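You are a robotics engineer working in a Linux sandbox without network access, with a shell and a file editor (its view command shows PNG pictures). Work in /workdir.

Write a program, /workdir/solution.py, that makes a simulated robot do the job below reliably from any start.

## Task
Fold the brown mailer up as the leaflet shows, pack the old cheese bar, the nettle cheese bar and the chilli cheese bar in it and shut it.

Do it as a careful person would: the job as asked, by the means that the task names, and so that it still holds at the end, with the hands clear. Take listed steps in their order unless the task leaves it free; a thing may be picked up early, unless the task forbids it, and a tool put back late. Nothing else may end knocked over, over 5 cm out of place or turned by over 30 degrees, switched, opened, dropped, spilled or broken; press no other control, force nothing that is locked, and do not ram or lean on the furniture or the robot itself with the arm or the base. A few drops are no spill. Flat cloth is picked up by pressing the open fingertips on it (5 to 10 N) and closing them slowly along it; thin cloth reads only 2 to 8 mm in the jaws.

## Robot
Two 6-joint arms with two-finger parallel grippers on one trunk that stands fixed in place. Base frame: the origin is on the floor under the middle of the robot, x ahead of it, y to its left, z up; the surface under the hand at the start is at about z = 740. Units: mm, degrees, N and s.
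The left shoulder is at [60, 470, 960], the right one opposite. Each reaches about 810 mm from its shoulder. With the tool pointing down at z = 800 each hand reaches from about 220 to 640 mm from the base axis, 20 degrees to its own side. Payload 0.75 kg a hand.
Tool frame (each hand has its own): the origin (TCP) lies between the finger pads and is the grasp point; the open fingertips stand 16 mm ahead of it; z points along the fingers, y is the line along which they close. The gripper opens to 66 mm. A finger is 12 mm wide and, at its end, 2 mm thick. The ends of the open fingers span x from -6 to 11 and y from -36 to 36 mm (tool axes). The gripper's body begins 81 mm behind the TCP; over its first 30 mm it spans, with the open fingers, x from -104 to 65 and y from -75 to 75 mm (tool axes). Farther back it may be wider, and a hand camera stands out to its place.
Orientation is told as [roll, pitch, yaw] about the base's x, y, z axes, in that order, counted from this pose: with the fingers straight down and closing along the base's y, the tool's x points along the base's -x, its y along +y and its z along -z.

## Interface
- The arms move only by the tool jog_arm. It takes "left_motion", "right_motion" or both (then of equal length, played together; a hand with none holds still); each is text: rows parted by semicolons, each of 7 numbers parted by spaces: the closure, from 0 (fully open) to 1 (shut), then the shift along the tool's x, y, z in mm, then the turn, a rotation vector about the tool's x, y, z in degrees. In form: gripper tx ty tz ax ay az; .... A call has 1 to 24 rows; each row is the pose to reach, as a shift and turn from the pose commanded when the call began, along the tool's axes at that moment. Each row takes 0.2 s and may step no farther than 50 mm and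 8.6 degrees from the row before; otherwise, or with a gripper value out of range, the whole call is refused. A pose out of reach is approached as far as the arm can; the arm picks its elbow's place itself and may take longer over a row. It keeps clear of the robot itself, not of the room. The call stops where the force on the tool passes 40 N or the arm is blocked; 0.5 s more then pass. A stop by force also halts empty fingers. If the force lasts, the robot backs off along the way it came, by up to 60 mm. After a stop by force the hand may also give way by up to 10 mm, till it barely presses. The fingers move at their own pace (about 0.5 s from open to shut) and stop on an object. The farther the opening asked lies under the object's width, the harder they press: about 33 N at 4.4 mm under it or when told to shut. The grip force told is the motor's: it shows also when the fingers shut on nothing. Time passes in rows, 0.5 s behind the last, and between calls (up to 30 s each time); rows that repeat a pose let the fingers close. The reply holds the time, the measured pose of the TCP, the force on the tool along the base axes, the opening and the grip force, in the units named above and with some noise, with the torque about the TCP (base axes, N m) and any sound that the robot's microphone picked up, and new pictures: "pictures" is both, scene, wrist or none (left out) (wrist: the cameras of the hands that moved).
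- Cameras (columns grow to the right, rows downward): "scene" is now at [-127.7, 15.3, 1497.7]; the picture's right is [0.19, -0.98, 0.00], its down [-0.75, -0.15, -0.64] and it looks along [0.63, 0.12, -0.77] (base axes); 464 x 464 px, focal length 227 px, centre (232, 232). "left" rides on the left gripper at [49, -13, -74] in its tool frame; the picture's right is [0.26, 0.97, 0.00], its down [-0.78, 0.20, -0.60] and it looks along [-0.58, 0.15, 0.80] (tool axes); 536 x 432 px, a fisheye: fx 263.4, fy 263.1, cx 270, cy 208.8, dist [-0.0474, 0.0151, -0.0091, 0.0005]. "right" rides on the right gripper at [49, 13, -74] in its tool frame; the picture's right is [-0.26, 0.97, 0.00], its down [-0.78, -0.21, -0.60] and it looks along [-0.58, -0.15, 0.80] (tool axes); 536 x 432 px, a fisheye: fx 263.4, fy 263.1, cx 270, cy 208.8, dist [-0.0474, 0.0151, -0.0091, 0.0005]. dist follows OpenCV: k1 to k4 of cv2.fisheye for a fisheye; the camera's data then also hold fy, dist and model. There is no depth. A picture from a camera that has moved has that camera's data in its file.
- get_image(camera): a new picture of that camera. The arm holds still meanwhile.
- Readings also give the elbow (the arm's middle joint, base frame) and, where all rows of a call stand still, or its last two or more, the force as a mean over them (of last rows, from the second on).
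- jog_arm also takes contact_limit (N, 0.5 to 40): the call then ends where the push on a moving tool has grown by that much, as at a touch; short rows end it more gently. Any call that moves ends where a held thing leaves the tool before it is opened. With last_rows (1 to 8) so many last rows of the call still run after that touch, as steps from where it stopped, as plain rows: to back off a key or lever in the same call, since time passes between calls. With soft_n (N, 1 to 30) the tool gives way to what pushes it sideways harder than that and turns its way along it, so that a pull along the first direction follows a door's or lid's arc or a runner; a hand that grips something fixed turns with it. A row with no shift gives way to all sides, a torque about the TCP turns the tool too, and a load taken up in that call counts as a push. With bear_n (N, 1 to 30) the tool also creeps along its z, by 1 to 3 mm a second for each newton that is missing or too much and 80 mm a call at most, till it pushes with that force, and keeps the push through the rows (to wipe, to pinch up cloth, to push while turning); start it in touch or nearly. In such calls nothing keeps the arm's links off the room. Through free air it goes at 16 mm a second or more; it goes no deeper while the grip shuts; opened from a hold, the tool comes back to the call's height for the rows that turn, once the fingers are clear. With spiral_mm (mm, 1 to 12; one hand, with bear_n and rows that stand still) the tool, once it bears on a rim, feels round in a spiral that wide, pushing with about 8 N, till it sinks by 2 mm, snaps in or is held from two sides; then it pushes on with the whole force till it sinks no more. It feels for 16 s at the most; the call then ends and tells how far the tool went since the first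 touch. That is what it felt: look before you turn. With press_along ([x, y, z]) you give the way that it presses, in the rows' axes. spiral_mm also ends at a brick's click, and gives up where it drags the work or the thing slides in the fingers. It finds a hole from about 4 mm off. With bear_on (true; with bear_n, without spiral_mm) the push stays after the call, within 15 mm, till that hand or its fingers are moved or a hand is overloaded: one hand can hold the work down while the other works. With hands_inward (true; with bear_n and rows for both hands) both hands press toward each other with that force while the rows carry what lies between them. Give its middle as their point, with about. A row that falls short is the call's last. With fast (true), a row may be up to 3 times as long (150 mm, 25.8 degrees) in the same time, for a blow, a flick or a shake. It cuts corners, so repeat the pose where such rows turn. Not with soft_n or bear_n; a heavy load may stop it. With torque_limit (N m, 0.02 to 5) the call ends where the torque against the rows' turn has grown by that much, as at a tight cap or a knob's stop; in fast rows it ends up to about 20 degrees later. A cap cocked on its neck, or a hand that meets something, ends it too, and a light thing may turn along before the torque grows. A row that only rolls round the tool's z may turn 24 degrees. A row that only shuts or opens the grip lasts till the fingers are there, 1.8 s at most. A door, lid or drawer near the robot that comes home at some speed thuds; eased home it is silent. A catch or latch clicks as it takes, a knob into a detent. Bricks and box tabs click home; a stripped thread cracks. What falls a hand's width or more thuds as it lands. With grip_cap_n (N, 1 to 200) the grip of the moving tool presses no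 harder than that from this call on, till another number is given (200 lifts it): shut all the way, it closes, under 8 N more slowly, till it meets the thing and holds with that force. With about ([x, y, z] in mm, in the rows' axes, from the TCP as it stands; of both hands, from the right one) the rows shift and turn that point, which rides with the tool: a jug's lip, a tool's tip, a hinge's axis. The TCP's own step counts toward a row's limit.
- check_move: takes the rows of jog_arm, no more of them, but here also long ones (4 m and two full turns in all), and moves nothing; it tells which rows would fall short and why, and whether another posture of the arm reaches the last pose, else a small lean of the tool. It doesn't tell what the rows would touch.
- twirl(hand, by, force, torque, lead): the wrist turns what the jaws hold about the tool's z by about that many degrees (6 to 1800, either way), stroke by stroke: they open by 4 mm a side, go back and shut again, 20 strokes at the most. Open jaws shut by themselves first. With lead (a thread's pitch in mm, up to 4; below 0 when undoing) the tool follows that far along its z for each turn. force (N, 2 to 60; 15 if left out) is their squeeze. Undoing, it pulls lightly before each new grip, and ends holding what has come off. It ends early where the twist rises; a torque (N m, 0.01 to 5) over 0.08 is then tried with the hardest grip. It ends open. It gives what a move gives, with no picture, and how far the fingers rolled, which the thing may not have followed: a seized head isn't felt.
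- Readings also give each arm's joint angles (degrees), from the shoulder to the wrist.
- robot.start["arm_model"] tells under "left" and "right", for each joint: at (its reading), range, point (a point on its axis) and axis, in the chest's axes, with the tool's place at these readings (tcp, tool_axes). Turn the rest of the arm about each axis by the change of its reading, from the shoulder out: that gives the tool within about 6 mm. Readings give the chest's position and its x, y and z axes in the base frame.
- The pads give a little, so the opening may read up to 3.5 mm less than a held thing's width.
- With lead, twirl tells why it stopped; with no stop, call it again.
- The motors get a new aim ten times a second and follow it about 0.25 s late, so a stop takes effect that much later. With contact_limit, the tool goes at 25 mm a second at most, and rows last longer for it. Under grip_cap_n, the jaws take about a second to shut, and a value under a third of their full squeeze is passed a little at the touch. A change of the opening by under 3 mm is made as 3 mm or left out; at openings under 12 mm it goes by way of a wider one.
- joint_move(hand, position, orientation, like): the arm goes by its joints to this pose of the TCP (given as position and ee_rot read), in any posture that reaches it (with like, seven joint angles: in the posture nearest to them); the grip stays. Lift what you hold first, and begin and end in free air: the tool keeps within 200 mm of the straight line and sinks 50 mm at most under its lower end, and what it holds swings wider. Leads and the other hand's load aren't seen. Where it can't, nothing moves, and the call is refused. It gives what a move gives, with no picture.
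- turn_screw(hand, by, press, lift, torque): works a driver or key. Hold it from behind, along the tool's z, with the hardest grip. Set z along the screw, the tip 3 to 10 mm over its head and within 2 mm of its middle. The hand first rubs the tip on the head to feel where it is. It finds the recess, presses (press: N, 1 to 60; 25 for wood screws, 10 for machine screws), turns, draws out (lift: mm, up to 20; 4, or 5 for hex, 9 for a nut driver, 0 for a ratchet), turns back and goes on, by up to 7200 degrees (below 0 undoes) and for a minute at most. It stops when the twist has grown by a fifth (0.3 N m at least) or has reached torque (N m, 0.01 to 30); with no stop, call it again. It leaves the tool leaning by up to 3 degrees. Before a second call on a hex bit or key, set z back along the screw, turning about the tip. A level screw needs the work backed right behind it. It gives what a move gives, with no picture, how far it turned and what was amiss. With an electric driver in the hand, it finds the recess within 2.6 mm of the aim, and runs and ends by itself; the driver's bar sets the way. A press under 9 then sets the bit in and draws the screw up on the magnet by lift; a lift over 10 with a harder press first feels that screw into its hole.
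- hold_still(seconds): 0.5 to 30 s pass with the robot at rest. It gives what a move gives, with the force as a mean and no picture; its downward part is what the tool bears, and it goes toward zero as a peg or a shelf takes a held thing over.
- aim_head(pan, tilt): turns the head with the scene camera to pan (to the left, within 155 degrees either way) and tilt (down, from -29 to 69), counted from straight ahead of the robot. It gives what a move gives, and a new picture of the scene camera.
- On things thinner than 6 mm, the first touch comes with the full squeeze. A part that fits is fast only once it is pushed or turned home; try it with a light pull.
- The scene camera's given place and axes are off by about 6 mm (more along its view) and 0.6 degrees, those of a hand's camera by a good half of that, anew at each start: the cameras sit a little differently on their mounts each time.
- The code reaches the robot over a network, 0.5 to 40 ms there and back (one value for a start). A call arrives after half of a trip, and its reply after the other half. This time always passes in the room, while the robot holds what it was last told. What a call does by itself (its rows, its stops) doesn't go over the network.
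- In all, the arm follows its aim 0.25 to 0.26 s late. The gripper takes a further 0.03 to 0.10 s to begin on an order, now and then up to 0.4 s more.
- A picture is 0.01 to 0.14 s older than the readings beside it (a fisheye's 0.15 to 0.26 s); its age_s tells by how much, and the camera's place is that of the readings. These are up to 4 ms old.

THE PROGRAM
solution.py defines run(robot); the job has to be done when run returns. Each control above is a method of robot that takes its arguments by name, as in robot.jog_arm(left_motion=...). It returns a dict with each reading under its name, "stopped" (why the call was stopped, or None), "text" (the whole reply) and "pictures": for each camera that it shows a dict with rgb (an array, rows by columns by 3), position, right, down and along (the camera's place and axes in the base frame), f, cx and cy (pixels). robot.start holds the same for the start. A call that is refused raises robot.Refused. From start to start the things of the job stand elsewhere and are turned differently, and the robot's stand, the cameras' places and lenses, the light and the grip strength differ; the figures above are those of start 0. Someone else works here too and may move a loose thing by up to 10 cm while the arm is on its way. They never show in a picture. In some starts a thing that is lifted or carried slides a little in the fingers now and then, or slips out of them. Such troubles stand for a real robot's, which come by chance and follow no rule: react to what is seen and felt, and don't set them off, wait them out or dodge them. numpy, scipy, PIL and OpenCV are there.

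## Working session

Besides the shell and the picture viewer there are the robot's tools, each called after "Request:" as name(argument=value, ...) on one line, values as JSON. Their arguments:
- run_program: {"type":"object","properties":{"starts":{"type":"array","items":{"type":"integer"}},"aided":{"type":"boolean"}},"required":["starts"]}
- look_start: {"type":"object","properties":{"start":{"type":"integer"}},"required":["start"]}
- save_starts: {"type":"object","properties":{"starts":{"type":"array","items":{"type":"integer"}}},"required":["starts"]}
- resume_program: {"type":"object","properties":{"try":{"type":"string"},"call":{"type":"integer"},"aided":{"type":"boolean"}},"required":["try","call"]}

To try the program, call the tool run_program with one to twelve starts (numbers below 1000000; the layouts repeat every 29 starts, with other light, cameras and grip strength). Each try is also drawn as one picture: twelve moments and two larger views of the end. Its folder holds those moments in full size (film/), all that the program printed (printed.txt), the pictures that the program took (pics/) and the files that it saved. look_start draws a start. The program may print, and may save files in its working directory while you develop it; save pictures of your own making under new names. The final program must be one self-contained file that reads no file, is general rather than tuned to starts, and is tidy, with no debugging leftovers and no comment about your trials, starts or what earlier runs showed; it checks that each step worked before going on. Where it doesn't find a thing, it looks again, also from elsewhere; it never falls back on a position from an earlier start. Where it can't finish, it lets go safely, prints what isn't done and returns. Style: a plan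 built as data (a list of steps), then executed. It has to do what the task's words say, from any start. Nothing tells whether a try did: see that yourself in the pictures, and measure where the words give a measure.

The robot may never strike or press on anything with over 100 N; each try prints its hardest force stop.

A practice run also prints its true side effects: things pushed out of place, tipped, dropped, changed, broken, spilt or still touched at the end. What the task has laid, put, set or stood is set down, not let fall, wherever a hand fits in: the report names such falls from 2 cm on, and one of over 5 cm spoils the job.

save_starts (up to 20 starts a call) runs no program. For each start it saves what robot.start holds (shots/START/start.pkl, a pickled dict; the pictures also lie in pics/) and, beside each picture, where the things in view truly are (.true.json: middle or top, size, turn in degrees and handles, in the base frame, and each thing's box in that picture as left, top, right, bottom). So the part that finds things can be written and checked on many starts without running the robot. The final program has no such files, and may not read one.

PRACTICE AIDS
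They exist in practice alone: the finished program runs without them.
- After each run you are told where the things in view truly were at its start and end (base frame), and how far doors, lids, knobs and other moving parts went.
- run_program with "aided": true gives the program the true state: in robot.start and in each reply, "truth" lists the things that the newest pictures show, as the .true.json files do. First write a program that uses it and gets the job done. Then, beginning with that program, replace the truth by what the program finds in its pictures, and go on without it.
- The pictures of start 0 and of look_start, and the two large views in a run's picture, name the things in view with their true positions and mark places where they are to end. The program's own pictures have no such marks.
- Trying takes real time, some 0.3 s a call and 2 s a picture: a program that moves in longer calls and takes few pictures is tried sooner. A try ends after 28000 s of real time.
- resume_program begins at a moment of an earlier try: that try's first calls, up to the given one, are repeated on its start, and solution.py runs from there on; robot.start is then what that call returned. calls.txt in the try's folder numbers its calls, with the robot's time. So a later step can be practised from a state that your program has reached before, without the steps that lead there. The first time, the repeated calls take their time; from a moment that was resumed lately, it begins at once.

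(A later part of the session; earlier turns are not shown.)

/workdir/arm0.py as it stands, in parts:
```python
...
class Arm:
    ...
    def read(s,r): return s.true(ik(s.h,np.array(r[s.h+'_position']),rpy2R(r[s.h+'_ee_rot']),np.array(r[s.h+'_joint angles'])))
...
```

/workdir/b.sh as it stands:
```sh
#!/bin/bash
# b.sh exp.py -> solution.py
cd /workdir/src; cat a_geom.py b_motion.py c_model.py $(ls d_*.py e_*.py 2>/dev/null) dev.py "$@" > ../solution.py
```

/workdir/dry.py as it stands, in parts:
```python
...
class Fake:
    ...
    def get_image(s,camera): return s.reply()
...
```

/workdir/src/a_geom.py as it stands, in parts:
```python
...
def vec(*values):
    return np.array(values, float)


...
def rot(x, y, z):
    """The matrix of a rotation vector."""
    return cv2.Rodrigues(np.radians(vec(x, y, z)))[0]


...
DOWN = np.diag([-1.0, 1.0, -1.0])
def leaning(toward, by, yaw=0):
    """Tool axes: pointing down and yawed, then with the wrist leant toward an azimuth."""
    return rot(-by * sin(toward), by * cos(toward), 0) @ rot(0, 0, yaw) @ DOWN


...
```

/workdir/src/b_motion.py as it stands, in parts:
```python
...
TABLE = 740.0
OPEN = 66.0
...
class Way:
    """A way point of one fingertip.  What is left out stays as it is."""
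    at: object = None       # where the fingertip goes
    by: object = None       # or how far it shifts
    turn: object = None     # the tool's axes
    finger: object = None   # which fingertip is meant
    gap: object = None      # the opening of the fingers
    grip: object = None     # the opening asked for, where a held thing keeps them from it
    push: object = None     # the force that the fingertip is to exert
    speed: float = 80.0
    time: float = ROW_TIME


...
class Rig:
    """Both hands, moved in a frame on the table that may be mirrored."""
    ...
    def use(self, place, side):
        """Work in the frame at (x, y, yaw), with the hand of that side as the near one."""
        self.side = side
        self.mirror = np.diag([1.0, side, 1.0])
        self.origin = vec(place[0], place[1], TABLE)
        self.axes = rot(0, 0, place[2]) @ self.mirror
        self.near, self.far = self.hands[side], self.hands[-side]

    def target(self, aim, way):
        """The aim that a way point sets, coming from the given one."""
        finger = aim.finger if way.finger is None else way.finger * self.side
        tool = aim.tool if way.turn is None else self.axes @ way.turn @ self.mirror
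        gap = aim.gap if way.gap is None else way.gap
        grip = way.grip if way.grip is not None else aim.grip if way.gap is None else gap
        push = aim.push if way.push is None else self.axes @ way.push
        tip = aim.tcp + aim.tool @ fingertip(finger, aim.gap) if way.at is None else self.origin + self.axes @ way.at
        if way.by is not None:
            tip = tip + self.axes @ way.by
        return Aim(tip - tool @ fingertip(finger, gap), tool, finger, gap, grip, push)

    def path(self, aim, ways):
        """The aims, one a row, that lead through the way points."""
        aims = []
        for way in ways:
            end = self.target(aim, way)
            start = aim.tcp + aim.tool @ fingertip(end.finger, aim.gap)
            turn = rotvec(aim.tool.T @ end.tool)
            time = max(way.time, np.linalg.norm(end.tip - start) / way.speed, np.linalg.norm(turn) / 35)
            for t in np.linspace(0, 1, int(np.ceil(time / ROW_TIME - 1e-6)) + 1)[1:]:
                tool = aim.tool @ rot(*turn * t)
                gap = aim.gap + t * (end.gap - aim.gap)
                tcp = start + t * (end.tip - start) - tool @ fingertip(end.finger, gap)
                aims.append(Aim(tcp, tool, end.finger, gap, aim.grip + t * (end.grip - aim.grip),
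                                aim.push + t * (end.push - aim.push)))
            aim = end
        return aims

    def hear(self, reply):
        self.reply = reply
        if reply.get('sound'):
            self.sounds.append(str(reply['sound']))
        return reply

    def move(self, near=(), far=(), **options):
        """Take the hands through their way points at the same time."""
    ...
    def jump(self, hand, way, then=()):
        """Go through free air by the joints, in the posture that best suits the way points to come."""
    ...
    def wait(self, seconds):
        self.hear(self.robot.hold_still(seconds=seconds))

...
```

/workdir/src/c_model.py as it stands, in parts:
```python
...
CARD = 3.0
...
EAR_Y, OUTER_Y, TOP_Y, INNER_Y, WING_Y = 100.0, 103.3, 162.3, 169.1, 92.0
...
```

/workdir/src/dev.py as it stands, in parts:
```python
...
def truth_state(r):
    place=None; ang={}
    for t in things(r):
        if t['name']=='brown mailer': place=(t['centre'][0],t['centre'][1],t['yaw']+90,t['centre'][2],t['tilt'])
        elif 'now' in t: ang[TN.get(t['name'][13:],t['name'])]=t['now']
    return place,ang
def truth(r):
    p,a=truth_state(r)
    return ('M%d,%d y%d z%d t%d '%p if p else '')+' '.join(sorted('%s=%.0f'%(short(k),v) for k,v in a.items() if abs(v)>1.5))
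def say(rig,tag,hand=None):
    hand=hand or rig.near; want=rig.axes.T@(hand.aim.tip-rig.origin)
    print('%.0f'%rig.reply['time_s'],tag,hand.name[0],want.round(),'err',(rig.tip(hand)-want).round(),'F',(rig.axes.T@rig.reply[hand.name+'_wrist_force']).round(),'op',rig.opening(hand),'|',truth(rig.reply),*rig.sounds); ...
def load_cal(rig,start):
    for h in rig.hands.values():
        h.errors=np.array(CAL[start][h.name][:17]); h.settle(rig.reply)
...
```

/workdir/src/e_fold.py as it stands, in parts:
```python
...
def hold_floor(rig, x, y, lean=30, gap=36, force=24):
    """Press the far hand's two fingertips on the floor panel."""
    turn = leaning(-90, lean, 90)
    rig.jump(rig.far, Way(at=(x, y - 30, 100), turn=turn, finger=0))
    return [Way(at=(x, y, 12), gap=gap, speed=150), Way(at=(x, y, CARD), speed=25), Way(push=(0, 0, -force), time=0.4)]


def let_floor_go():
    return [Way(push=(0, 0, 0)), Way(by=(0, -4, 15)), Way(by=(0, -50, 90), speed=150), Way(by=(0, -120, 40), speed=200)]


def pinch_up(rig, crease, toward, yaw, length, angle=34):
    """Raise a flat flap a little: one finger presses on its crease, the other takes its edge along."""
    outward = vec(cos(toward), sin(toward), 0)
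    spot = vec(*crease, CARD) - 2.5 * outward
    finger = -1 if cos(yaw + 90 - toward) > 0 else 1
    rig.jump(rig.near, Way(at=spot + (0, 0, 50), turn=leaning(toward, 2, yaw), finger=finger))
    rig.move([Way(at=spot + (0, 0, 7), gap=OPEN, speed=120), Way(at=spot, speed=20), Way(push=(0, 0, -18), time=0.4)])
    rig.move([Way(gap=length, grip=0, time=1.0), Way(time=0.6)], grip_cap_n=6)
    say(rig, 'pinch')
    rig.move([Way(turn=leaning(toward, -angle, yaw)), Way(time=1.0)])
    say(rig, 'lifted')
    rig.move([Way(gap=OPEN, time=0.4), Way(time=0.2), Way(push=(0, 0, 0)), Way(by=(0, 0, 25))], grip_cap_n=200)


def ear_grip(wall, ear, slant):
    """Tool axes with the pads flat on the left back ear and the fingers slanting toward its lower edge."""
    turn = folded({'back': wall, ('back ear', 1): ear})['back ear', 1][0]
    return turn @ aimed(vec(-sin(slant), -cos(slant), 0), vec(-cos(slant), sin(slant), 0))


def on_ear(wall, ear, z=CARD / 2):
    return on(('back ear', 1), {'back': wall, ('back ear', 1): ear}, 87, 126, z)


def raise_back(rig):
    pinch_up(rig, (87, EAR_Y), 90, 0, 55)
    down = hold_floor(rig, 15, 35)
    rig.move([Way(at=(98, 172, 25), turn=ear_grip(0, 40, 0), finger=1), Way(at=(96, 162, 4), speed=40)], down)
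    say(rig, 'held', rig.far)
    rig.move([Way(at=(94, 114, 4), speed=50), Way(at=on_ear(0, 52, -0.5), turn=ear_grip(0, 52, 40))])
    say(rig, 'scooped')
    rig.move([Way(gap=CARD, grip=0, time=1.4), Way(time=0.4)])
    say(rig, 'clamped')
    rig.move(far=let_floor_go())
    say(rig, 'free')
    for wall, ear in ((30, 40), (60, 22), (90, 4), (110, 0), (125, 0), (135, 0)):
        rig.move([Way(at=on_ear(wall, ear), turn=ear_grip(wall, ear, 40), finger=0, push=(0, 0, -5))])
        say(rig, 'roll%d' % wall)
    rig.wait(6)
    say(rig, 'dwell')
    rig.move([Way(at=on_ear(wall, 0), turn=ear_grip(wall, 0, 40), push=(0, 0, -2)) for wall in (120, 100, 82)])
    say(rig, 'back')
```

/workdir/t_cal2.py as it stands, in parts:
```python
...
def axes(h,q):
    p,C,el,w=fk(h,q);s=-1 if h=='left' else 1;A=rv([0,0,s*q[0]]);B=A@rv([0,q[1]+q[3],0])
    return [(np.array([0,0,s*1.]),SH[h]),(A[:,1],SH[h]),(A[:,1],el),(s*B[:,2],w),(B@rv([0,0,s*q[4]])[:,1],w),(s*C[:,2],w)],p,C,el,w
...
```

```bash
cd /workdir/src && python3 - <<'E'
s=open('b_motion.py').read()
s=s.replace("""    speed: float = 80.0
""","""    place: object = None    # the frame's place, where the mailer is being slid along
    speed: float = 80.0
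""")
s=s.replace("""        self.origin = vec(place[0], place[1], TABLE)
        self.axes = rot(0, 0, place[2]) @ self.mirror
        self.near, self.far = self.hands[side], self.hands[-side]
""","""        self.origin, self.axes = self.frame(place)
        self.near, self.far = self.hands[side], self.hands[-side]

    def frame(self, place):
        return vec(place[0], place[1], TABLE), rot(0, 0, place[2]) @ self.mirror
""")
s=s.replace("""        finger = aim.finger if way.finger is None else way.finger * self.side
        tool = aim.tool if way.turn is None else self.axes @""","""        origin, axes = (self.origin, self.axes) if way.place is None else self.frame(way.place)
        finger = aim.finger if way.finger is None else way.finger * self.side
        tool = aim.tool if way.turn is None else axes @""")
s=s.replace("else self.axes @ way.push","else axes @ way.push").replace("else self.origin + self.axes @ way.at","else origin + axes @ way.at").replace("tip + self.axes @ way.by","tip + axes @ way.by")
open('b_motion.py','w').write(s)
s=open('e_fold.py').read()
s=s.replace("def pinch_up(rig, crease, toward, yaw, length, angle=34):","def pinch_up(rig, crease, toward, yaw, length, angle=34, then=()):")
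s=s.replace("""    rig.jump(rig.near, Way(at=spot + (0, 0, 50), turn=leaning(toward, 2, yaw), finger=finger))""","""    rig.jump(rig.near, Way(at=spot + (0, 0, 50), turn=leaning(toward, 2, yaw), finger=finger),
             [Way(at=spot, turn=leaning(toward, -angle, yaw)), *then])""")
i=s.index('def raise_back')
s=s[:i]+'''def slide(rig, goal, spot=(0, 40)):
    """Drag the blank over the table with two fingertips."""
    spot = vec(*spot, CARD)
    drag = Way(at=spot, turn=DOWN, place=goal, speed=60)
    rig.jump(rig.near, Way(at=spot + (0, 0, 60), turn=DOWN, finger=0), [drag])
    rig.move([Way(at=spot + (0, 0, 7), gap=OPEN, speed=120), Way(at=spot, speed=20), Way(push=(0, 0, -10), time=0.4),
              drag, Way(push=(0, 0, 0), time=0.4), Way(by=(0, 0, 60))])
    say(rig, 'slid')


def raise_back(rig, start, goal):
    def roll(wall, ear, along, press=5):
        return Way(at=on_ear(wall, ear), turn=ear_grip(wall, ear, 40), finger=0, push=(0, 0, -press),
                   place=start + along * (goal - start))

    pinch_up(rig, (87, EAR_Y), 90, 0, 55)
    rig.move([Way(by=(0, 20, 50))])
    down = hold_floor(rig, 15, 25)
    scoop = [Way(at=(94, 114, 4), speed=50), Way(at=on_ear(0, 50, -0.5), turn=ear_grip(0, 50, 40))]
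    up = [roll(30, 38, 0), roll(60, 20, 0.3), roll(90, 4, 0.8), roll(110, 0, 1), roll(125, 0, 1), roll(135, 0, 1)]
    rig.jump(rig.near, Way(at=(96, 175, 60), turn=ear_grip(0, 40, 0), finger=1), scoop + up)
    rig.move([Way(at=(96, 168, 12)), Way(at=(96, 162, 4), speed=40)], down)
    say(rig, 'held', rig.far)
    rig.move(scoop)
    say(rig, 'scooped')
    rig.move([Way(gap=CARD, grip=0, time=1.4), Way(time=0.4)])
    say(rig, 'clamped')
    rig.move(far=let_floor_go())
    say(rig, 'free')
    for way in up:
        rig.move([way])
        say(rig, 'roll')
    rig.wait(6)
    say(rig, 'dwell')
    rig.move([roll(wall, 0, 1, 2) for wall in (120, 100, 82)])
    say(rig, 'back')


'''
open('e_fold.py','w').write(s)
E
cat > x1.py <<'E'
def run(robot):
    rig=Rig(robot); load_cal(rig,19); rig.use((370,39,-5),1); fake=robot.start.get('fake')
    rig.jump(rig.far,Way(at=(-40,-260,190),turn=leaning(-90,20),finger=0))
    P=vec(295,70,10)
    slide(rig,P)
    if fake: FAKE.place=P
    else:
        rig.hear(robot.get_image(camera='left')); print(truth(rig.reply)); P=vec(*truth_state(rig.reply)[0][:3])
    rig.use(P,1)
    raise_back(rig,P,vec(375,20,0))
    robot.get_image(camera='scene')
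E
cd .. && ./b.sh x1.py && python3 dry.py
```

```text
   slid       t=8 #26  | l reach505 q4[-1,-1] q5[45,61] q6[41,62]
   pinch      t=13 #41  | l reach393 q4[1,1] q5[38,42] q6[43,44]
   lifted     t=15 #47  | l reach503 q4[-17,-5] q5[46,84] q6[50,61]
   held       t=26 #72 l.wrist/r.d405:1 | l reach501 q4[-90,-17] q5[-44,90] q6[58,119] r reach532 q4[26,29] q5[36,41] q6[-58,-56]
   scooped    t=28 #78  | l reach459 q4[-130,-76] q5[-76,-40] q6[109,162]
   clamped    t=31 #83  | l reach458 q4[-131,-130] q5[-75,-74] q6[158,162]
   REFUSED step 55.751727013609184 6.230768893162385
   free       t=33 #88  | r reach532 q4[27,32] q5[36,44] q6[-73,-58]
   roll       t=35 #91  | l reach433 q4[-130,-117] q5[-69,-49] q6[123,152]
   roll       t=36 #94  | l reach357 q4[-115,-96] q5[-47,-42] q6[73,116]
   roll       t=38 #97  | l reach369 q4[-95,-89] q5[-41,-41] q6[34,67]
   roll       t=39 #99  | l reach365 q4[-83,-70] q5[-39,-38] q6[0,23]
   roll       t=40 #101 l.rail/Lbe:10 l.rail/Lo:10 | l reach348 q4[-61,-44] q5[-44,-39] q6[-33,-12]
   roll       t=41 #102 l.rail/Lo:-1 l.rail/Lbe:1 l.rail/table:1 l.rail/Lt:1 l.rail/Li:4 l.fish/table:8 l.fish/Lbe:12 | l reach322 q4[-37,-32] q5[-52,-47] q6[-51,-43]
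   dwell      t=47 #102  | 
   back       t=49 #107 l.rail/Lbe:10 l.rail/Lo:10 | l reach431 q4[-108,-37] q5[-51,-38] q6[-43,55]
```

```bash
cd /workdir/src && python3 - <<'E'
s=open('e_fold.py').read()
s=s.replace("Way(by=(0, -120, 40), speed=200)","Way(by=(0, -100, 40), speed=150)")
s=s.replace("    down = hold_floor(rig, 15, 25)\n","")
s=s.replace("Way(at=(96, 162, 4), speed=40)], down)","Way(at=(96, 162, 4), speed=40)], hold_floor(rig, 15, 25))")
s=s.replace("rig.move([Way(by=(0, 20, 50))])","rig.move([Way(by=(0, 60, 80), speed=150)])")
open('e_fold.py','w').write(s)
E
cd .. && ./b.sh x1.py && python3 dry.py | cut -c1-150
```

```text
   slid       t=8 #26  | l reach505 q4[-1,-1] q5[45,61] q6[41,62]
   pinch      t=13 #41  | l reach393 q4[1,1] q5[38,42] q6[43,44]
   lifted     t=15 #47  | l reach503 q4[-17,-5] q5[46,84] q6[50,61]
   held       t=26 #72  | l reach501 q4[-90,-17] q5[-44,89] q6[56,119] r reach532 q4[26,29] q5[36,41] q6[-58,-56]
   scooped    t=28 #78  | l reach459 q4[-130,-76] q5[-76,-40] q6[109,162]
   clamped    t=31 #83  | l reach458 q4[-131,-130] q5[-75,-74] q6[158,162]
   REFUSED step 55.751727013609184 6.230768893162385
   free       t=33 #88  | r reach532 q4[27,31] q5[36,44] q6[-70,-58]
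   roll       t=35 #91  | l reach433 q4[-130,-117] q5[-69,-49] q6[123,152]
   roll       t=36 #94  | l reach357 q4[-115,-96] q5[-47,-42] q6[73,116]
   roll       t=38 #97  | l reach369 q4[-95,-89] q5[-41,-41] q6[34,67]
   roll       t=39 #99  | l reach365 q4[-83,-70] q5[-39,-38] q6[0,23]
   roll       t=40 #101 l.rail/Lbe:10 l.rail/Lo:10 | l reach348 q4[-61,-44] q5[-44,-39] q6[-33,-12]
   roll       t=41 #102 l.rail/Lo:-1 l.rail/Lbe:1 l.rail/table:1 l.rail/Lt:1 l.rail/Li:4 l.fish/table:8 l.fish/Lbe:12 | l reach322 q4[-37,-32] q5[-52,
   dwell      t=47 #102  | 
   back       t=49 #107 l.rail/Lbe:10 l.rail/Lo:10 | l reach431 q4[-108,-37] q5[-51,-38] q6[-43,55]
```

Request:
run_program(starts=[19], aided=true)

```text
start 19: the program crashed; ended at 31 s after 16 calls; force stops 0; side effects: cheese mailer is still touched; cheese mailer left back ear is still touched; picture: runs/019_start19/film.png
truly, at the start (base frame, mm): brown mailer middle [370.0, 39.0, 741.0], turned -95.0 degrees; old cheese bar middle [411.0, 369.0, 749.0], turned -141.0 degrees; brown mailer inside top [374.0, 39.0, 743.0], turned -95.0 degrees; nettle cheese bar middle [654.0, 180.0, 749.0], turned -92.0 degrees; chilli cheese bar middle [436.0, -393.0, 749.0], turned 121.0 degrees; brown mailer left inner wall middle [387.0, 236.0, 741.0], turned to 0.0 degrees (shut 90.0, open 0.0); brown mailer left wall top middle [384.0, 204.0, 741.0], turned to 0.0 degrees (shut 90.0, open 0.0); brown mailer left outer wall middle [382.0, 172.0, 741.0], turned to -0.0 degrees (shut 90.0, open 0.0); brown mailer left back ear middle [468.0, 157.0, 741.0], turned to 0.0 degrees (shut 90.0, open 0.0); brown mailer left front ear middle [294.0, 172.0, 741.0], turned to -0.0 degrees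 (shut 90.0, open 0.0); brown mailer right wall top middle [356.0, -126.0, 741.0], turned to 0.0 degrees (shut 90.0, open 0.0); brown mailer right inner wall middle [353.0, -158.0, 741.0], turned to 0.0 degrees (shut 90.0, open 0.0); brown mailer right outer wall middle [359.0, -93.0, 741.0], turned to -0.0 degrees (shut 90.0, open 0.0); brown mailer right front ear middle [272.0, -79.0, 741.0], turned to -0.0 degrees (shut 90.0, open 0.0); brown mailer left lid wing middle [556.0, 137.0, 741.0], turned to 0.0 degrees (shut 90.0, open 0.0); brown mailer right back ear middle [446.0, -94.0, 741.0], turned to 0.0 degrees (shut 90.0, open 0.0)
truly, at the end (base frame, mm): brown mailer middle [321.0, 58.0, 741.0], turned -93.0 degrees; old cheese bar middle [411.0, 369.0, 749.0], turned -141.0 degrees; brown mailer inside top [325.0, 58.0, 743.0], turned -93.0 degrees; nettle cheese bar middle [654.0, 180.0, 749.0], turned -92.0 degrees; brown mailer left back ear middle [415.0, 170.0, 762.0], turned to 50.0 degrees (shut 90.0, open 0.0); brown mailer back wall middle [410.0, 53.0, 742.0], turned to 0.1 degrees (shut 90.0, open 0.0); brown mailer left lid wing middle [504.0, 161.0, 742.0], turned to 0.1 degrees (shut 90.0, open 0.0); brown mailer left outer wall middle [329.0, 191.0, 742.0], turned to 0.0 degrees (shut 90.0, open 0.0); brown mailer front wall middle [233.0, 63.0, 742.0], turned to 0.1 degrees (shut 90.0, open 0.0); brown mailer left wall top middle [331.0, 224.0, 742.0], turned to 0.0 degrees (shut 90.0, open 0.0); brown mailer left inner wall middle [333.0, 256.0, 742.0], turned to -0.0 degrees (shut 90.0, open 0.0); brown mailer left front ear middle [242.0, 189.0, 742.0], turned to 0.0 degrees (shut 90.0, open 0.0); brown mailer lid middle [497.0,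 48.0, 742.0], turned to 0.0 degrees (shut 90.0, open 0.0); brown mailer right outer wall middle [314.0, -75.0, 742.0], turned to 0.0 degrees (shut 90.0, open 0.0); brown mailer right back ear middle [401.0, -73.0, 742.0], turned to 0.0 degrees (shut 90.0, open 0.0); brown mailer right front ear middle [227.0, -63.0, 742.0], turned to 0.0 degrees (shut 90.0, open 0.0)
truly, parts that move: brown mailer left inner wall turns from 90 (shut) to 0 (open) degrees: 0 at the start, 0 to 0 on the way, -0 at the end; brown mailer left wall top turns from 90 (shut) to 0 (open) degrees: 0 at the start, 0 to 0 on the way, 0 at the end; brown mailer left outer wall turns from 90 (shut) to 0 (open) degrees: -0 at the start, -0 to -0 on the way, 0 at the end; brown mailer left back ear turns from 90 (shut) to 0 (open) degrees: 0 at the start, 0 to 50 on the way, 50 at the end; brown mailer left front ear turns from 90 (shut) to 0 (open) degrees: -0 at the start, -0 to -0 on the way, 0 at the end; brown mailer right wall top turns from 90 (shut) to 0 (open) degrees: 0 at the start, 0 to 0 on the way, -0 at the end; brown mailer right inner wall turns from 90 (shut) to 0 (open) degrees: 0 at the start, 0 to 0 on the way, -0 at the end; brown mailer right outer wall turns from 90 (shut) to 0 (open) degrees: -0 at the start, -0 to -0 on the way, 0 at the end
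8 slid l [-88.  63.  63.] err [-1.  1. -2.] F [ 0.  0. -5.] op 66.0 | M321,59 y-3 z742 t0 
M321,59 y-3 z742 t0 
13 pinch l [87. 98.  3.] err [-3.  3. -3.] F [-6.  6. 20.] op 54.1 | M321,59 y-3 z742 t0 
15 lifted l [87. 98.  3.] err [-2.  3. -1.] F [-10.   8.  24.] op 52.4 | M321,59 y-3 z742 t0 Lbe=36
26 held r [15. 25.  3.] err [ 1. -0.  2.] F [ -5. -11.  31.] op 35.9 | M321,58 y-3 z741 t0 Lbe=14
29 scooped l [ 87. 118.  20.] err [-0.  2. -1.] F [-11.   5.   2.] op 66.0 | M321,58 y-3 z741 t0 Lbe=48
31 clamped l [ 87. 118.  20.] err [1. 1. 1.] F [3. 1. 4.] op 1.9 | M321,58 y-3 z741 t0 Lbe=50
Traceback (most recent call last):
  File "solution.py", line 519, in run
    raise_back(rig,P,vec(375,20,0))
    ~~~~~~~~~~^^^^^^^^^^^^^^^^^^^^^
  File "solution.py", line 468, in raise_back
    rig.move(far=let_floor_go())
    ~~~~~~~~^^^^^^^^^^^^^^^^^^^^
  File "solution.py", line 289, in move
    if self.hear(self.robot.jog_arm(**motions, **options))['stopped']:
                 ~~~~~~~~~~~~~~~~~~^^^^^^^^^^^^^^^^^^^^^^
Refused: row 1 steps farther than a row can; nothing moved
```

```bash
cd /workdir/src && python3 - <<'E'
s=open('b_motion.py').read()
s=s.replace("""            time = max(way.time, np.linalg.norm(end.tip - start) / way.speed, np.linalg.norm(turn) / 35)
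""","""            time = max(way.time, np.linalg.norm(turn) / 33,
                       np.linalg.norm(end.tip - start) / way.speed + np.linalg.norm(end.push - aim.push) / 60)
""")
open('b_motion.py','w').write(s)
E
cat > x2.py <<'E'
def run(robot):
    rig=Rig(robot); load_cal(rig,19); P=vec(370,39,-5); rig.use(P,1)
    rig.jump(rig.far,Way(at=(0,-110,80),turn=leaning(-90,20,90),finger=0))
    def drag(d,f,two=False,turn=DOWN,spot=(0,40,3)):
        nonlocal P
        rig.use(P,1); G=P+d; spot=vec(*spot)
        def ways(spot,turn): return [Way(at=spot+(0,0,10),turn=turn,finger=0),Way(at=spot,speed=20),Way(push=(0,0,-f)),Way(at=spot,turn=turn,place=G,speed=40,time=1.5)]
        rig.move(ways(spot,turn),ways(vec(0,-110,3),leaning(-90,20,90)) if two else ())
        say(rig,'drag %s f%d want %s'%(d,f,G))
        up=[Way(push=(0,0,0)),Way(by=(0,0,12))]
        rig.move(up,up if two else ())
        P=vec(*truth_state(rig.reply)[0][:3])
    rig.jump(rig.near,Way(at=(0,40,50),turn=DOWN,finger=0))
    rig.hear(robot.get_image(camera='left'))
    drag((-40,0,0),20); drag((0,30,0),20); drag((0,0,12),20); drag((0,-30,0),5)
    T=leaning(90,20,90)
    drag((30,0,0),15,turn=T,spot=(0,110,3)); drag((0,0,-12),15,turn=T,spot=(0,110,3))
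    drag((-40,20,15),10,True,turn=T,spot=(0,110,3)); drag((40,-20,-15),20,True,turn=T,spot=(0,110,3))
E
cd .. && ./b.sh x2.py
```

```text
(no output)
```

Request:
run_program(starts=[19], aided=true)

```text
start 19: the program crashed; ended at 42 s after 19 calls; force stops 1, the hardest at 40 N; side effects: cheese mailer right side is still touched; cheese mailer left side is still touched; picture: runs/020_start19/film.png
truly, at the start (base frame, mm): brown mailer middle [370.0, 39.0, 741.0], turned -95.0 degrees; old cheese bar middle [411.0, 369.0, 749.0], turned -141.0 degrees; brown mailer inside top [374.0, 39.0, 743.0], turned -95.0 degrees; nettle cheese bar middle [654.0, 180.0, 749.0], turned -92.0 degrees; chilli cheese bar middle [436.0, -393.0, 749.0], turned 121.0 degrees; brown mailer left inner wall middle [387.0, 236.0, 741.0], turned to 0.0 degrees (shut 90.0, open 0.0); brown mailer left wall top middle [384.0, 204.0, 741.0], turned to 0.0 degrees (shut 90.0, open 0.0); brown mailer left outer wall middle [382.0, 172.0, 741.0], turned to -0.0 degrees (shut 90.0, open 0.0); brown mailer left back ear middle [468.0, 157.0, 741.0], turned to 0.0 degrees (shut 90.0, open 0.0); brown mailer left front ear middle [294.0, 172.0, 741.0], turned to -0.0 degrees (shut 90.0, open 0.0); brown mailer right wall top middle [356.0, -126.0, 741.0], turned to 0.0 degrees (shut 90.0, open 0.0); brown mailer right inner wall middle [353.0, -158.0, 741.0], turned to 0.0 degrees (shut 90.0, open 0.0); brown mailer right outer wall middle [359.0, -93.0, 741.0], turned to -0.0 degrees (shut 90.0, open 0.0); brown mailer right front ear middle [272.0, -79.0, 741.0], turned to -0.0 degrees (shut 90.0, open 0.0); brown mailer left lid wing middle [556.0,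 137.0, 741.0], turned to 0.0 degrees (shut 90.0, open 0.0); brown mailer right back ear middle [446.0, -94.0, 741.0], turned to 0.0 degrees (shut 90.0, open 0.0)
truly, at the end (base frame, mm): brown mailer middle [340.0, 51.0, 741.0], turned -95.0 degrees; old cheese bar middle [411.0, 369.0, 749.0], turned -141.0 degrees; brown mailer inside top [344.0, 51.0, 743.0], turned -95.0 degrees; nettle cheese bar middle [654.0, 180.0, 749.0], turned -92.0 degrees; chilli cheese bar middle [436.0, -393.0, 749.0], turned 121.0 degrees; brown mailer left outer wall middle [352.0, 183.0, 741.0], turned to -0.0 degrees (shut 90.0, open 0.0); brown mailer right outer wall middle [328.0, -81.0, 741.0], turned to -0.0 degrees (shut 90.0, open 0.0); brown mailer left wall top middle [355.0, 216.0, 742.0], turned to 0.1 degrees (shut 90.0, open 0.0); brown mailer right wall top middle [325.0, -114.0, 742.0], turned to 0.1 degrees (shut 90.0, open 0.0); brown mailer left inner wall middle [358.0, 248.0, 742.0], turned to 0.0 degrees (shut 90.0, open 0.0); brown mailer left back ear middle [438.0, 169.0, 742.0], turned to 0.0 degrees (shut 90.0, open 0.0); brown mailer right inner wall middle [322.0, -146.0, 742.0], turned to -0.0 degrees (shut 90.0, open 0.0); brown mailer right front ear middle [242.0, -67.0, 742.0], turned to 0.0 degrees (shut 90.0, open 0.0); brown mailer left front ear middle [264.0, 184.0, 742.0], turned to 0.0 degrees (shut 90.0, open 0.0); brown mailer right back ear middle [415.0, -82.0, 742.0], turned to 0.0 degrees (shut 90.0, open 0.0); brown mailer front wall middle [252.0, 59.0, 742.0], turned to 0.1 degrees (shut 90.0, open 0.0)
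truly, parts that move: brown mailer left inner wall turns from 90 (shut) to 0 (open) degrees: 0 at the start, 0 to 0 on the way, 0 at the end; brown mailer left wall top turns from 90 (shut) to 0 (open) degrees: 0 at the start, 0 to 0.1 on the way, 0.1 at the end; brown mailer left outer wall turns from 90 (shut) to 0 (open) degrees: -0 at the start, -0 to -0 on the way, -0 at the end; brown mailer left back ear turns from 90 (shut) to 0 (open) degrees: 0 at the start, 0 to 0 on the way, 0 at the end; brown mailer left front ear turns from 90 (shut) to 0 (open) degrees: -0 at the start, -0 to -0 on the way, 0 at the end; brown mailer right wall top turns from 90 (shut) to 0 (open) degrees: 0 at the start, 0 to 0.1 on the way, 0.1 at the end; brown mailer right inner wall turns from 90 (shut) to 0 (open) degrees: 0 at the start, 0 to 0 on the way, -0 at the end; brown mailer right outer wall turns from 90 (shut) to 0 (open) degrees: -0 at the start, -0 to 0.1 on the way, -0 at the end
7 drag (-40, 0, 0) f20 want [330.  39.  -5.] l [-40.  37.   3.] err [12. 12. -2.] F [11. -5. 13.] op 66.0 | M349,46 y-4 z741 t0 
12 drag (0, 30, 0) f20 want [346.  74.  -3.] l [-2. 70.  3.] err [-6. -5. -2.] F [  6. -10.  12.] op 65.5 | M337,65 y-4 z741 t0 
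16 drag (0, 0, 12) f20 want [338.  67.   8.] l [-8. 39.  3.] err [ 3.  3. -2.] F [ 7. -6. 12.] op 66.0 | M337,68 y-4 z741 t0 
20 drag (0, -30, 0) f5 want [337.  38.  -4.] l [ 2. 10.  3.] err [ 4.  6. -2.] F [-6.  9.  9.] op 65.5 | M340,48 y-3 z741 t0 
28 drag (30, 0, 0) f15 want [369.  47.  -3.] l [ 30. 112.   3.] err [-13.  -7.   0.] F [-14.   4.  23.] op 64.8 | M352,41 y-5 z742 t0 
33 drag (0, 0, -12) f15 want [357.  44. -18.] l [ 23. 108.   3.] err [-6. -1. -0.] F [-13.   6.  23.] op 65.0 | M358,39 y-12 z742 t0 
38 drag (-40, 20, 15) f10 want [319.  59.   3.] l [-72. 117.   3.] err [ 2.  4. -0.] F [ 5. -0.  5.] op 65.8 | M332,56 y-1 z741 t0 
Traceback (most recent call last):
  File "solution.py", line 528, in run
    drag((-40,20,15),10,True,turn=T,spot=(0,110,3)); drag((40,-20,-15),20,True,turn=T,spot=(0,110,3))
                                                     ~~~~^^^^^^^^^^^^^^^^^^^^^^^^^^^^^^^^^^^^^^^^^^^^
  File "solution.py", line 518, in drag
    rig.move(ways(spot,turn),ways(vec(0,-110,3),leaning(-90,20,90)) if two else ())
    ~~~~~~~~^^^^^^^^^^^^^^^^^^^^^^^^^^^^^^^^^^^^^^^^^^^^^^^^^^^^^^^^^^^^^^^^^^^^^^^
  File "solution.py", line 293, in move
    raise Trouble(self.reply['stopped'])
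<run_path>.Trouble: stopped in row 12 (left hand): the force on the tool passed its limit at 40 N (the readings are from after the stop); the commanded pose is now the measured one
```

```bash
cd /workdir/src && python3 - <<'E'
s=open('e_fold.py').read()
i=s.index('def slide'); j=s.index('def raise_back')
s=s[:i]+'''def slide(rig, start, goal):
    """Drag the flat blank over the table with a fingertip on each back ear."""
    ways = {}
    for hand, sign in ((rig.near, 1), (rig.far, -1)):
        spot, turn = vec(85, sign * 120, CARD), leaning(sign * 115, 25, sign * 30)
        (origin, axes), (new_origin, new_axes) = rig.frame(start), rig.frame(goal)
        shift = axes.T @ (new_origin + new_axes @ spot - origin) - spot
        push = 8 * shift / max(np.linalg.norm(shift), 10) + (0, 0, -13)
        rig.jump(hand, Way(at=spot + (0, sign * 20, 70), turn=turn, finger=0))
        ways[sign] = [Way(at=spot + (0, 0, 8), gap=0, time=0.8), Way(at=spot, time=0.4), Way(push=(0, 0, -13), time=0.4),
                      Way(push=push), Way(at=spot, turn=turn, place=goal, time=0.6 + np.abs(goal - start).max() / 50),
                      Way(time=0.4), Way(push=(0, 0, 0), time=0.6), Way(by=(0, sign * 30, 70), gap=OPEN, time=0.6)]
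    rig.move(ways[1], ways[-1])
    say(rig, 'slid')


'''+s[j:]
open('e_fold.py','w').write(s)
E
cat > x1.py <<'E'
def run(robot):
    rig=Rig(robot); load_cal(rig,19); P=vec(370,39,-5); rig.use(P,1); fake=robot.start.get('fake')
    G=vec(295,70,10)
    slide(rig,P,G); P=G
    if fake: FAKE.place=P
    else: P=vec(*truth_state(rig.reply)[0][:3])
    rig.use(P,1)
    rig.move(far=[Way(by=(0,-100,50),speed=150)])
    raise_back(rig,P,vec(375,20,0))
    robot.get_image(camera='scene')
E
cd .. && ./b.sh x1.py && python3 dry.py | cut -c1-150 | head -6
```

```text
   slid       t=11 #31  | l reach443 q4[28,68] q5[8,35] q6[5,39] r reach468 q4[17,24] q5[20,31] q6[49,63]
   pinch      t=17 #48  | r reach434 q4[23,26] q5[32,37] q6[37,47] l reach393 q4[1,1] q5[38,42] q6[43,44]
   lifted     t=20 #54  | l reach503 q4[-17,-5] q5[46,84] q6[50,61]
   held       t=30 #80  | l reach501 q4[-90,-17] q5[-44,89] q6[56,119] r reach532 q4[26,29] q5[36,41] q6[-58,-56]
   scooped    t=33 #86  | l reach459 q4[-130,-76] q5[-76,-40] q6[109,162]
   clamped    t=36 #91  | l reach458 q4[-131,-130] q5[-75,-74] q6[158,162]
```

Request:
run_program(starts=[19], aided=true)

```text
start 19: the program ran to its end; ended at 56 s after 26 calls; force stops 0; side effects: cheese mailer left back ear is still touched; picture: runs/021_start19/film.png
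truly, at the start (base frame, mm): brown mailer middle [370.0, 39.0, 741.0], turned -95.0 degrees; old cheese bar middle [411.0, 369.0, 749.0], turned -141.0 degrees; brown mailer inside top [374.0, 39.0, 743.0], turned -95.0 degrees; nettle cheese bar middle [654.0, 180.0, 749.0], turned -92.0 degrees; chilli cheese bar middle [436.0, -393.0, 749.0], turned 121.0 degrees; brown mailer left inner wall middle [387.0, 236.0, 741.0], turned to 0.0 degrees (shut 90.0, open 0.0); brown mailer left wall top middle [384.0, 204.0, 741.0], turned to 0.0 degrees (shut 90.0, open 0.0); brown mailer left outer wall middle [382.0, 172.0, 741.0], turned to -0.0 degrees (shut 90.0, open 0.0); brown mailer left back ear middle [468.0, 157.0, 741.0], turned to 0.0 degrees (shut 90.0, open 0.0); brown mailer left front ear middle [294.0, 172.0, 741.0], turned to -0.0 degrees (shut 90.0, open 0.0); brown mailer right wall top middle [356.0, -126.0, 741.0], turned to 0.0 degrees (shut 90.0, open 0.0); brown mailer right inner wall middle [353.0, -158.0, 741.0], turned to 0.0 degrees (shut 90.0, open 0.0); brown mailer right outer wall middle [359.0, -93.0, 741.0], turned to -0.0 degrees (shut 90.0, open 0.0); brown mailer right front ear middle [272.0, -79.0, 741.0], turned to -0.0 degrees (shut 90.0, open 0.0); brown mailer left lid wing middle [556.0, 137.0, 741.0], turned to 0.0 degrees (shut 90.0, open 0.0); brown mailer right back ear middle [446.0, -94.0, 741.0], turned to 0.0 degrees (shut 90.0, open 0.0)
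truly, at the end (base frame, mm): brown mailer middle [357.0, 28.0, 754.0], turned -100.0 degrees; old cheese bar middle [411.0, 369.0, 749.0], turned -141.0 degrees; brown mailer inside top [361.0, 27.0, 755.0], turned -100.0 degrees; nettle cheese bar middle [654.0, 180.0, 749.0], turned -92.0 degrees; chilli cheese bar middle [436.0, -393.0, 749.0], turned 121.0 degrees; brown mailer left back ear middle [436.0, 144.0, 773.0], turned to 10.5 degrees (shut 90.0, open 0.0); brown mailer left outer wall middle [379.0, 159.0, 744.0], turned to 2.3 degrees (shut 90.0, open 0.0); brown mailer left wall top middle [385.0, 191.0, 743.0], turned to 1.3 degrees (shut 90.0, open 0.0); brown mailer left lid wing middle [449.0, 137.0, 862.0], turned to 0.1 degrees (shut 90.0, open 0.0); brown mailer right lid wing middle [412.0, -87.0, 880.0], turned to -1.4 degrees (shut 90.0, open 0.0); brown mailer left inner wall middle [390.0, 223.0, 743.0], turned to 0.5 degrees (shut 90.0, open 0.0); brown mailer right back ear middle [398.0, -104.0, 793.0], turned to 0.0 degrees (shut 90.0, open 0.0); brown mailer lid middle [430.0, 25.0, 870.0], turned to 1.4 degrees (shut 90.0, open 0.0); brown mailer back wall middle [420.0, 20.0, 784.0], turned to 81.3 degrees (shut 90.0, open 0.0); brown mailer right outer wall middle [335.0, -103.0, 764.0], turned to 0.1 degrees (shut 90.0, open 0.0); brown mailer left front ear middle [292.0, 166.0, 743.0], turned to 2.0 degrees (shut 90.0, open 0.0)
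truly, parts that move: brown mailer left inner wall turns from 90 (shut) to 0 (open) degrees: 0 at the start, 0 to 0.5 on the way, 0.5 at the end; brown mailer left wall top turns from 90 (shut) to 0 (open) degrees: 0 at the start, 0 to 7.2 on the way, 1.3 at the end; brown mailer left outer wall turns from 90 (shut) to 0 (open) degrees: -0 at the start, -6 to 2.3 on the way, 2.3 at the end; brown mailer left back ear turns from 90 (shut) to 0 (open) degrees: 0 at the start, 0 to 49.9 on the way, 10.5 at the end; brown mailer left front ear turns from 90 (shut) to 0 (open) degrees: -0 at the start, -0 to 2 on the way, 2 at the end; brown mailer right wall top turns from 90 (shut) to 0 (open) degrees: 0 at the start, 0 to 0 on the way, 0 at the end; brown mailer right inner wall turns from 90 (shut) to 0 (open) degrees: 0 at the start, 0 to 0 on the way, 0 at the end; brown mailer right outer wall turns from 90 (shut) to 0 (open) degrees: -0 at the start, -0 to 0.1 on the way, 0.1 at the end
11 slid l [-26. 192.  73.] err [ 0. -0.  1.] F [ 6. -3. -5.] op 66.0 | M299,69 y8 z742 t0 
18 pinch l [87. 97.  3.] err [-1.  3. -2.] F [-4.  6. 20.] op 55.0 | M299,70 y9 z742 t0 
20 lifted l [87. 97.  3.] err [-1.  4. -1.] F [-7.  9. 23.] op 53.0 | M299,70 y9 z742 t0 Lbe=37
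31 held r [15. 25.  3.] err [-1.  0.  2.] F [-6. -7. 29.] op 36.4 | M300,69 y8 z741 t0 Lbe=14
34 scooped l [ 87. 118.  20.] err [-0.  1. -1.] F [-8.  4.  3.] op 66.0 | M300,69 y8 z741 t0 Lbe=50
36 clamped l [ 87. 118.  20.] err [1. 1. 0.] F [4. 0. 4.] op 1.9 | M300,69 y8 z741 t0 Lbe=50
39 free l [ 87. 118.  20.] err [0. 1. 0.] F [2. 1. 5.] op 1.9 | M300,69 y8 z742 t0 Lbe=50
41 roll l [ 75. 120.  29.] err [ 1.  2. -2.] F [ 8. -2. -2.] op 2.1 | M301,68 y9 z742 t0 Lbe=38 b=26
42 roll l [ 91. 104.  30.] err [-3.  1. -2.] F [ 2. -0.  3.] op 2.2 | M307,57 y1 z742 t0 Lbe=24 b=55
44 roll l [126.  71.  30.] err [-4. -0. -3.] F [-5.  3.  4.] op 2.3 | M325,48 y-15 z742 t0 Lbe=21 b=85
45 roll l [135.  59.  28.] err [ 4.  7. -4.] F [2. 3. 6.] op 2.5 | M360,35 y-9 z743 t0 Lbe=12 b=104 l=-3
46 roll l [128.  60.  24.] err [10.  8. -0.] F [4. 1. 8.] op 3.5 | M372,31 y-5 z747 t1 Lbe=11 Lo=-4 Lt=5 b=117 l=-11
47 roll l [125.  60.  21.] err [13.  8.  3.] F [6. 0. 8.] op 4.4 | M380,29 y-2 z752 t1 Lbe=11 Lo=-6 Lt=7 b=124 l=-13
54 dwell l [125.  60.  21.] err [12.  9.  2.] F [5. 0. 9.] op 4.1 | M381,28 y-1 z752 t2 Lbe=9 Lo=-5 Lt=7 b=126 l=-12
56 back l [148.  57.  29.] err [-1.  1. -1.] F [-6.  2.  2.] op 1.9 | M357,28 y-10 z754 t5 Lbe=11 Lfe=2 Lo=2 b=81
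```

```bash
cd /workdir && ls runs/021_start19/film && cat mont.py && python3 - <<'E'
import cv2,glob,numpy as np
f=sorted(glob.glob('runs/021_start19/film/*.png'))[-4:]
im=[cv2.imread(x) for x in f]; print(im[0].shape)
cv2.imwrite('tmp/a.png',np.vstack([np.hstack([cv2.resize(i[130:340,110:370],None,fx=2.4,fy=2.4,interpolation=cv2.INTER_CUBIC) for i in im[k:k+2]]) for k in (0,2)]))
E
```

```text
00_0s.png
01_9s.png
02_16s.png
03_22s.png
04_29s.png
05_34s.png
06_34s.png
07_39s.png
08_45s.png
09_54s.png
10_56s.png
11_56s.png
import sys,cv2,numpy as np
# usage: mont.py out cols scale files...
out=sys.argv[1]; cols=int(sys.argv[2]); sc=float(sys.argv[3]); ims=[]
for f in sys.argv[4:]:
    im=cv2.imread(f)
    if im.shape[1]==536: im=im[::-1,::-1]
    c=np.zeros((464,536,3),np.uint8); c[:min(464,im.shape[0]),:min(536,im.shape[1])]=im[:464,:536]
    c=cv2.resize(c,None,fx=sc,fy=sc,interpolation=cv2.INTER_CUBIC if sc>1 else cv2.INTER_AREA)
    cv2.putText(c,f.split('/')[-1][:-4],(5,20),0,0.6,(0,255,255),2); ims.append(c)
while len(ims)%cols: ims.append(ims[0]*0)
cv2.imwrite(out,np.vstack([np.hstack(ims[i:i+cols]) for i in range(0,len(ims),cols)]))
(400, 640, 3)
```

View /workdir/tmp/a.png

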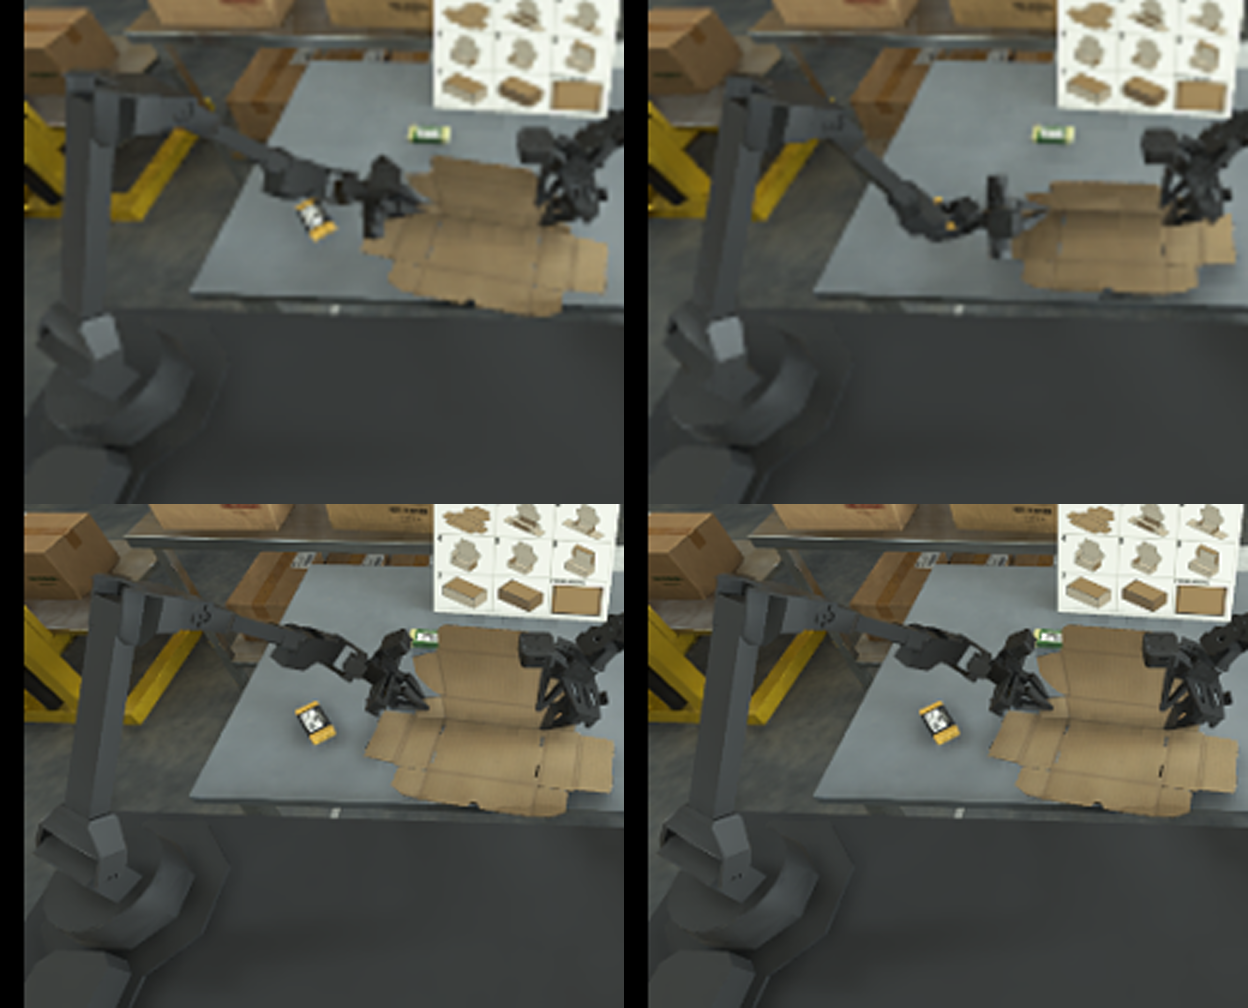

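```bash
cd /workdir/src && cat ../runs/021_start19/calls.txt | tr '\n' ';' && cat >> dev.py <<'E'
def begin(robot,start,side=1,place=None,angles=None):
    rig=Rig(robot); load_cal(rig,start)
    if place is None:
        place=truth_state(robot.start)[0][:3]
    rig.use(place,side); rig.place=vec(*place)
    if robot.start.get('fake'): FAKE.place=place; FAKE.angles=angles or {}
    return rig
E
cat > x1.py <<'E'
def run(robot):
    rig=begin(robot,19,place=(300,69,8)); start=rig.place; goal=vec(375,20,0)
    def roll(wall, ear, along, press=5):
        return Way(at=on_ear(wall, ear), turn=ear_grip(wall, ear, 40), finger=0, push=(0, 0, -press),
                   place=start + along * (goal - start))
    rig.near.aim.grip=0
    rig.jump(rig.far,Way(at=(40,-380,170),turn=leaning(-90,20),finger=0))
    for way in [roll(30, 38, 0), roll(60, 20, 0.4), roll(90, 0, 1,3), roll(110, 0, 1,6), roll(125, 0, 1,8), roll(135, 0, 1,10),roll(142,0,1,10)]:
        rig.move([way]); say(rig,'roll')
    rig.wait(6); say(rig, 'dwell')
    robot.get_image(camera='scene')
    rig.move([roll(wall, 0, 1, 2) for wall in (120, 100, 82)]); say(rig, 'back')
    rig.use(goal,1)
    rig.move([Way(gap=30,push=(0,0,0),time=.6),Way(by=-70*ear_grip(82,0,40)[:,2]),Way(by=(0,60,40))],pictures='both'); say(rig,'off')
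E
cd .. && ./b.sh x1.py
```

```text
1 1.7 s joint_move;2 3.7 s joint_move;3 9.3 s jog_arm;4 11.4 s jog_arm;5 12.7 s jog_arm;6 14.0 s joint_move;7 15.7 s jog_arm;8 17.8 s jog_arm;9 20.5 s jog_arm;10 22.4 s jog_arm;11 23.8 s jog_arm;12 27.1 s joint_move;13 29.0 s joint_move;14 31.1 s jog_arm;15 34.0 s jog_arm;16 36.4 s jog_arm;17 39.1 s jog_arm;18 40.6 s jog_arm;19 42.3 s jog_arm;20 44.0 s jog_arm;21 45.4 s jog_arm;22 46.5 s jog_arm;23 47.4 s jog_arm;24 53.9 s hold_still;25 56.4 s jog_arm;26 56.4 s get_image;
```

```bash
cd /workdir/src && sed -i 's/    rig.near.aim.grip=0/    rig.near.aim.grip=0; rig.jump(rig.near,Way())/' x1.py && cd .. && ./b.sh x1.py
```

```text
(no output)
```

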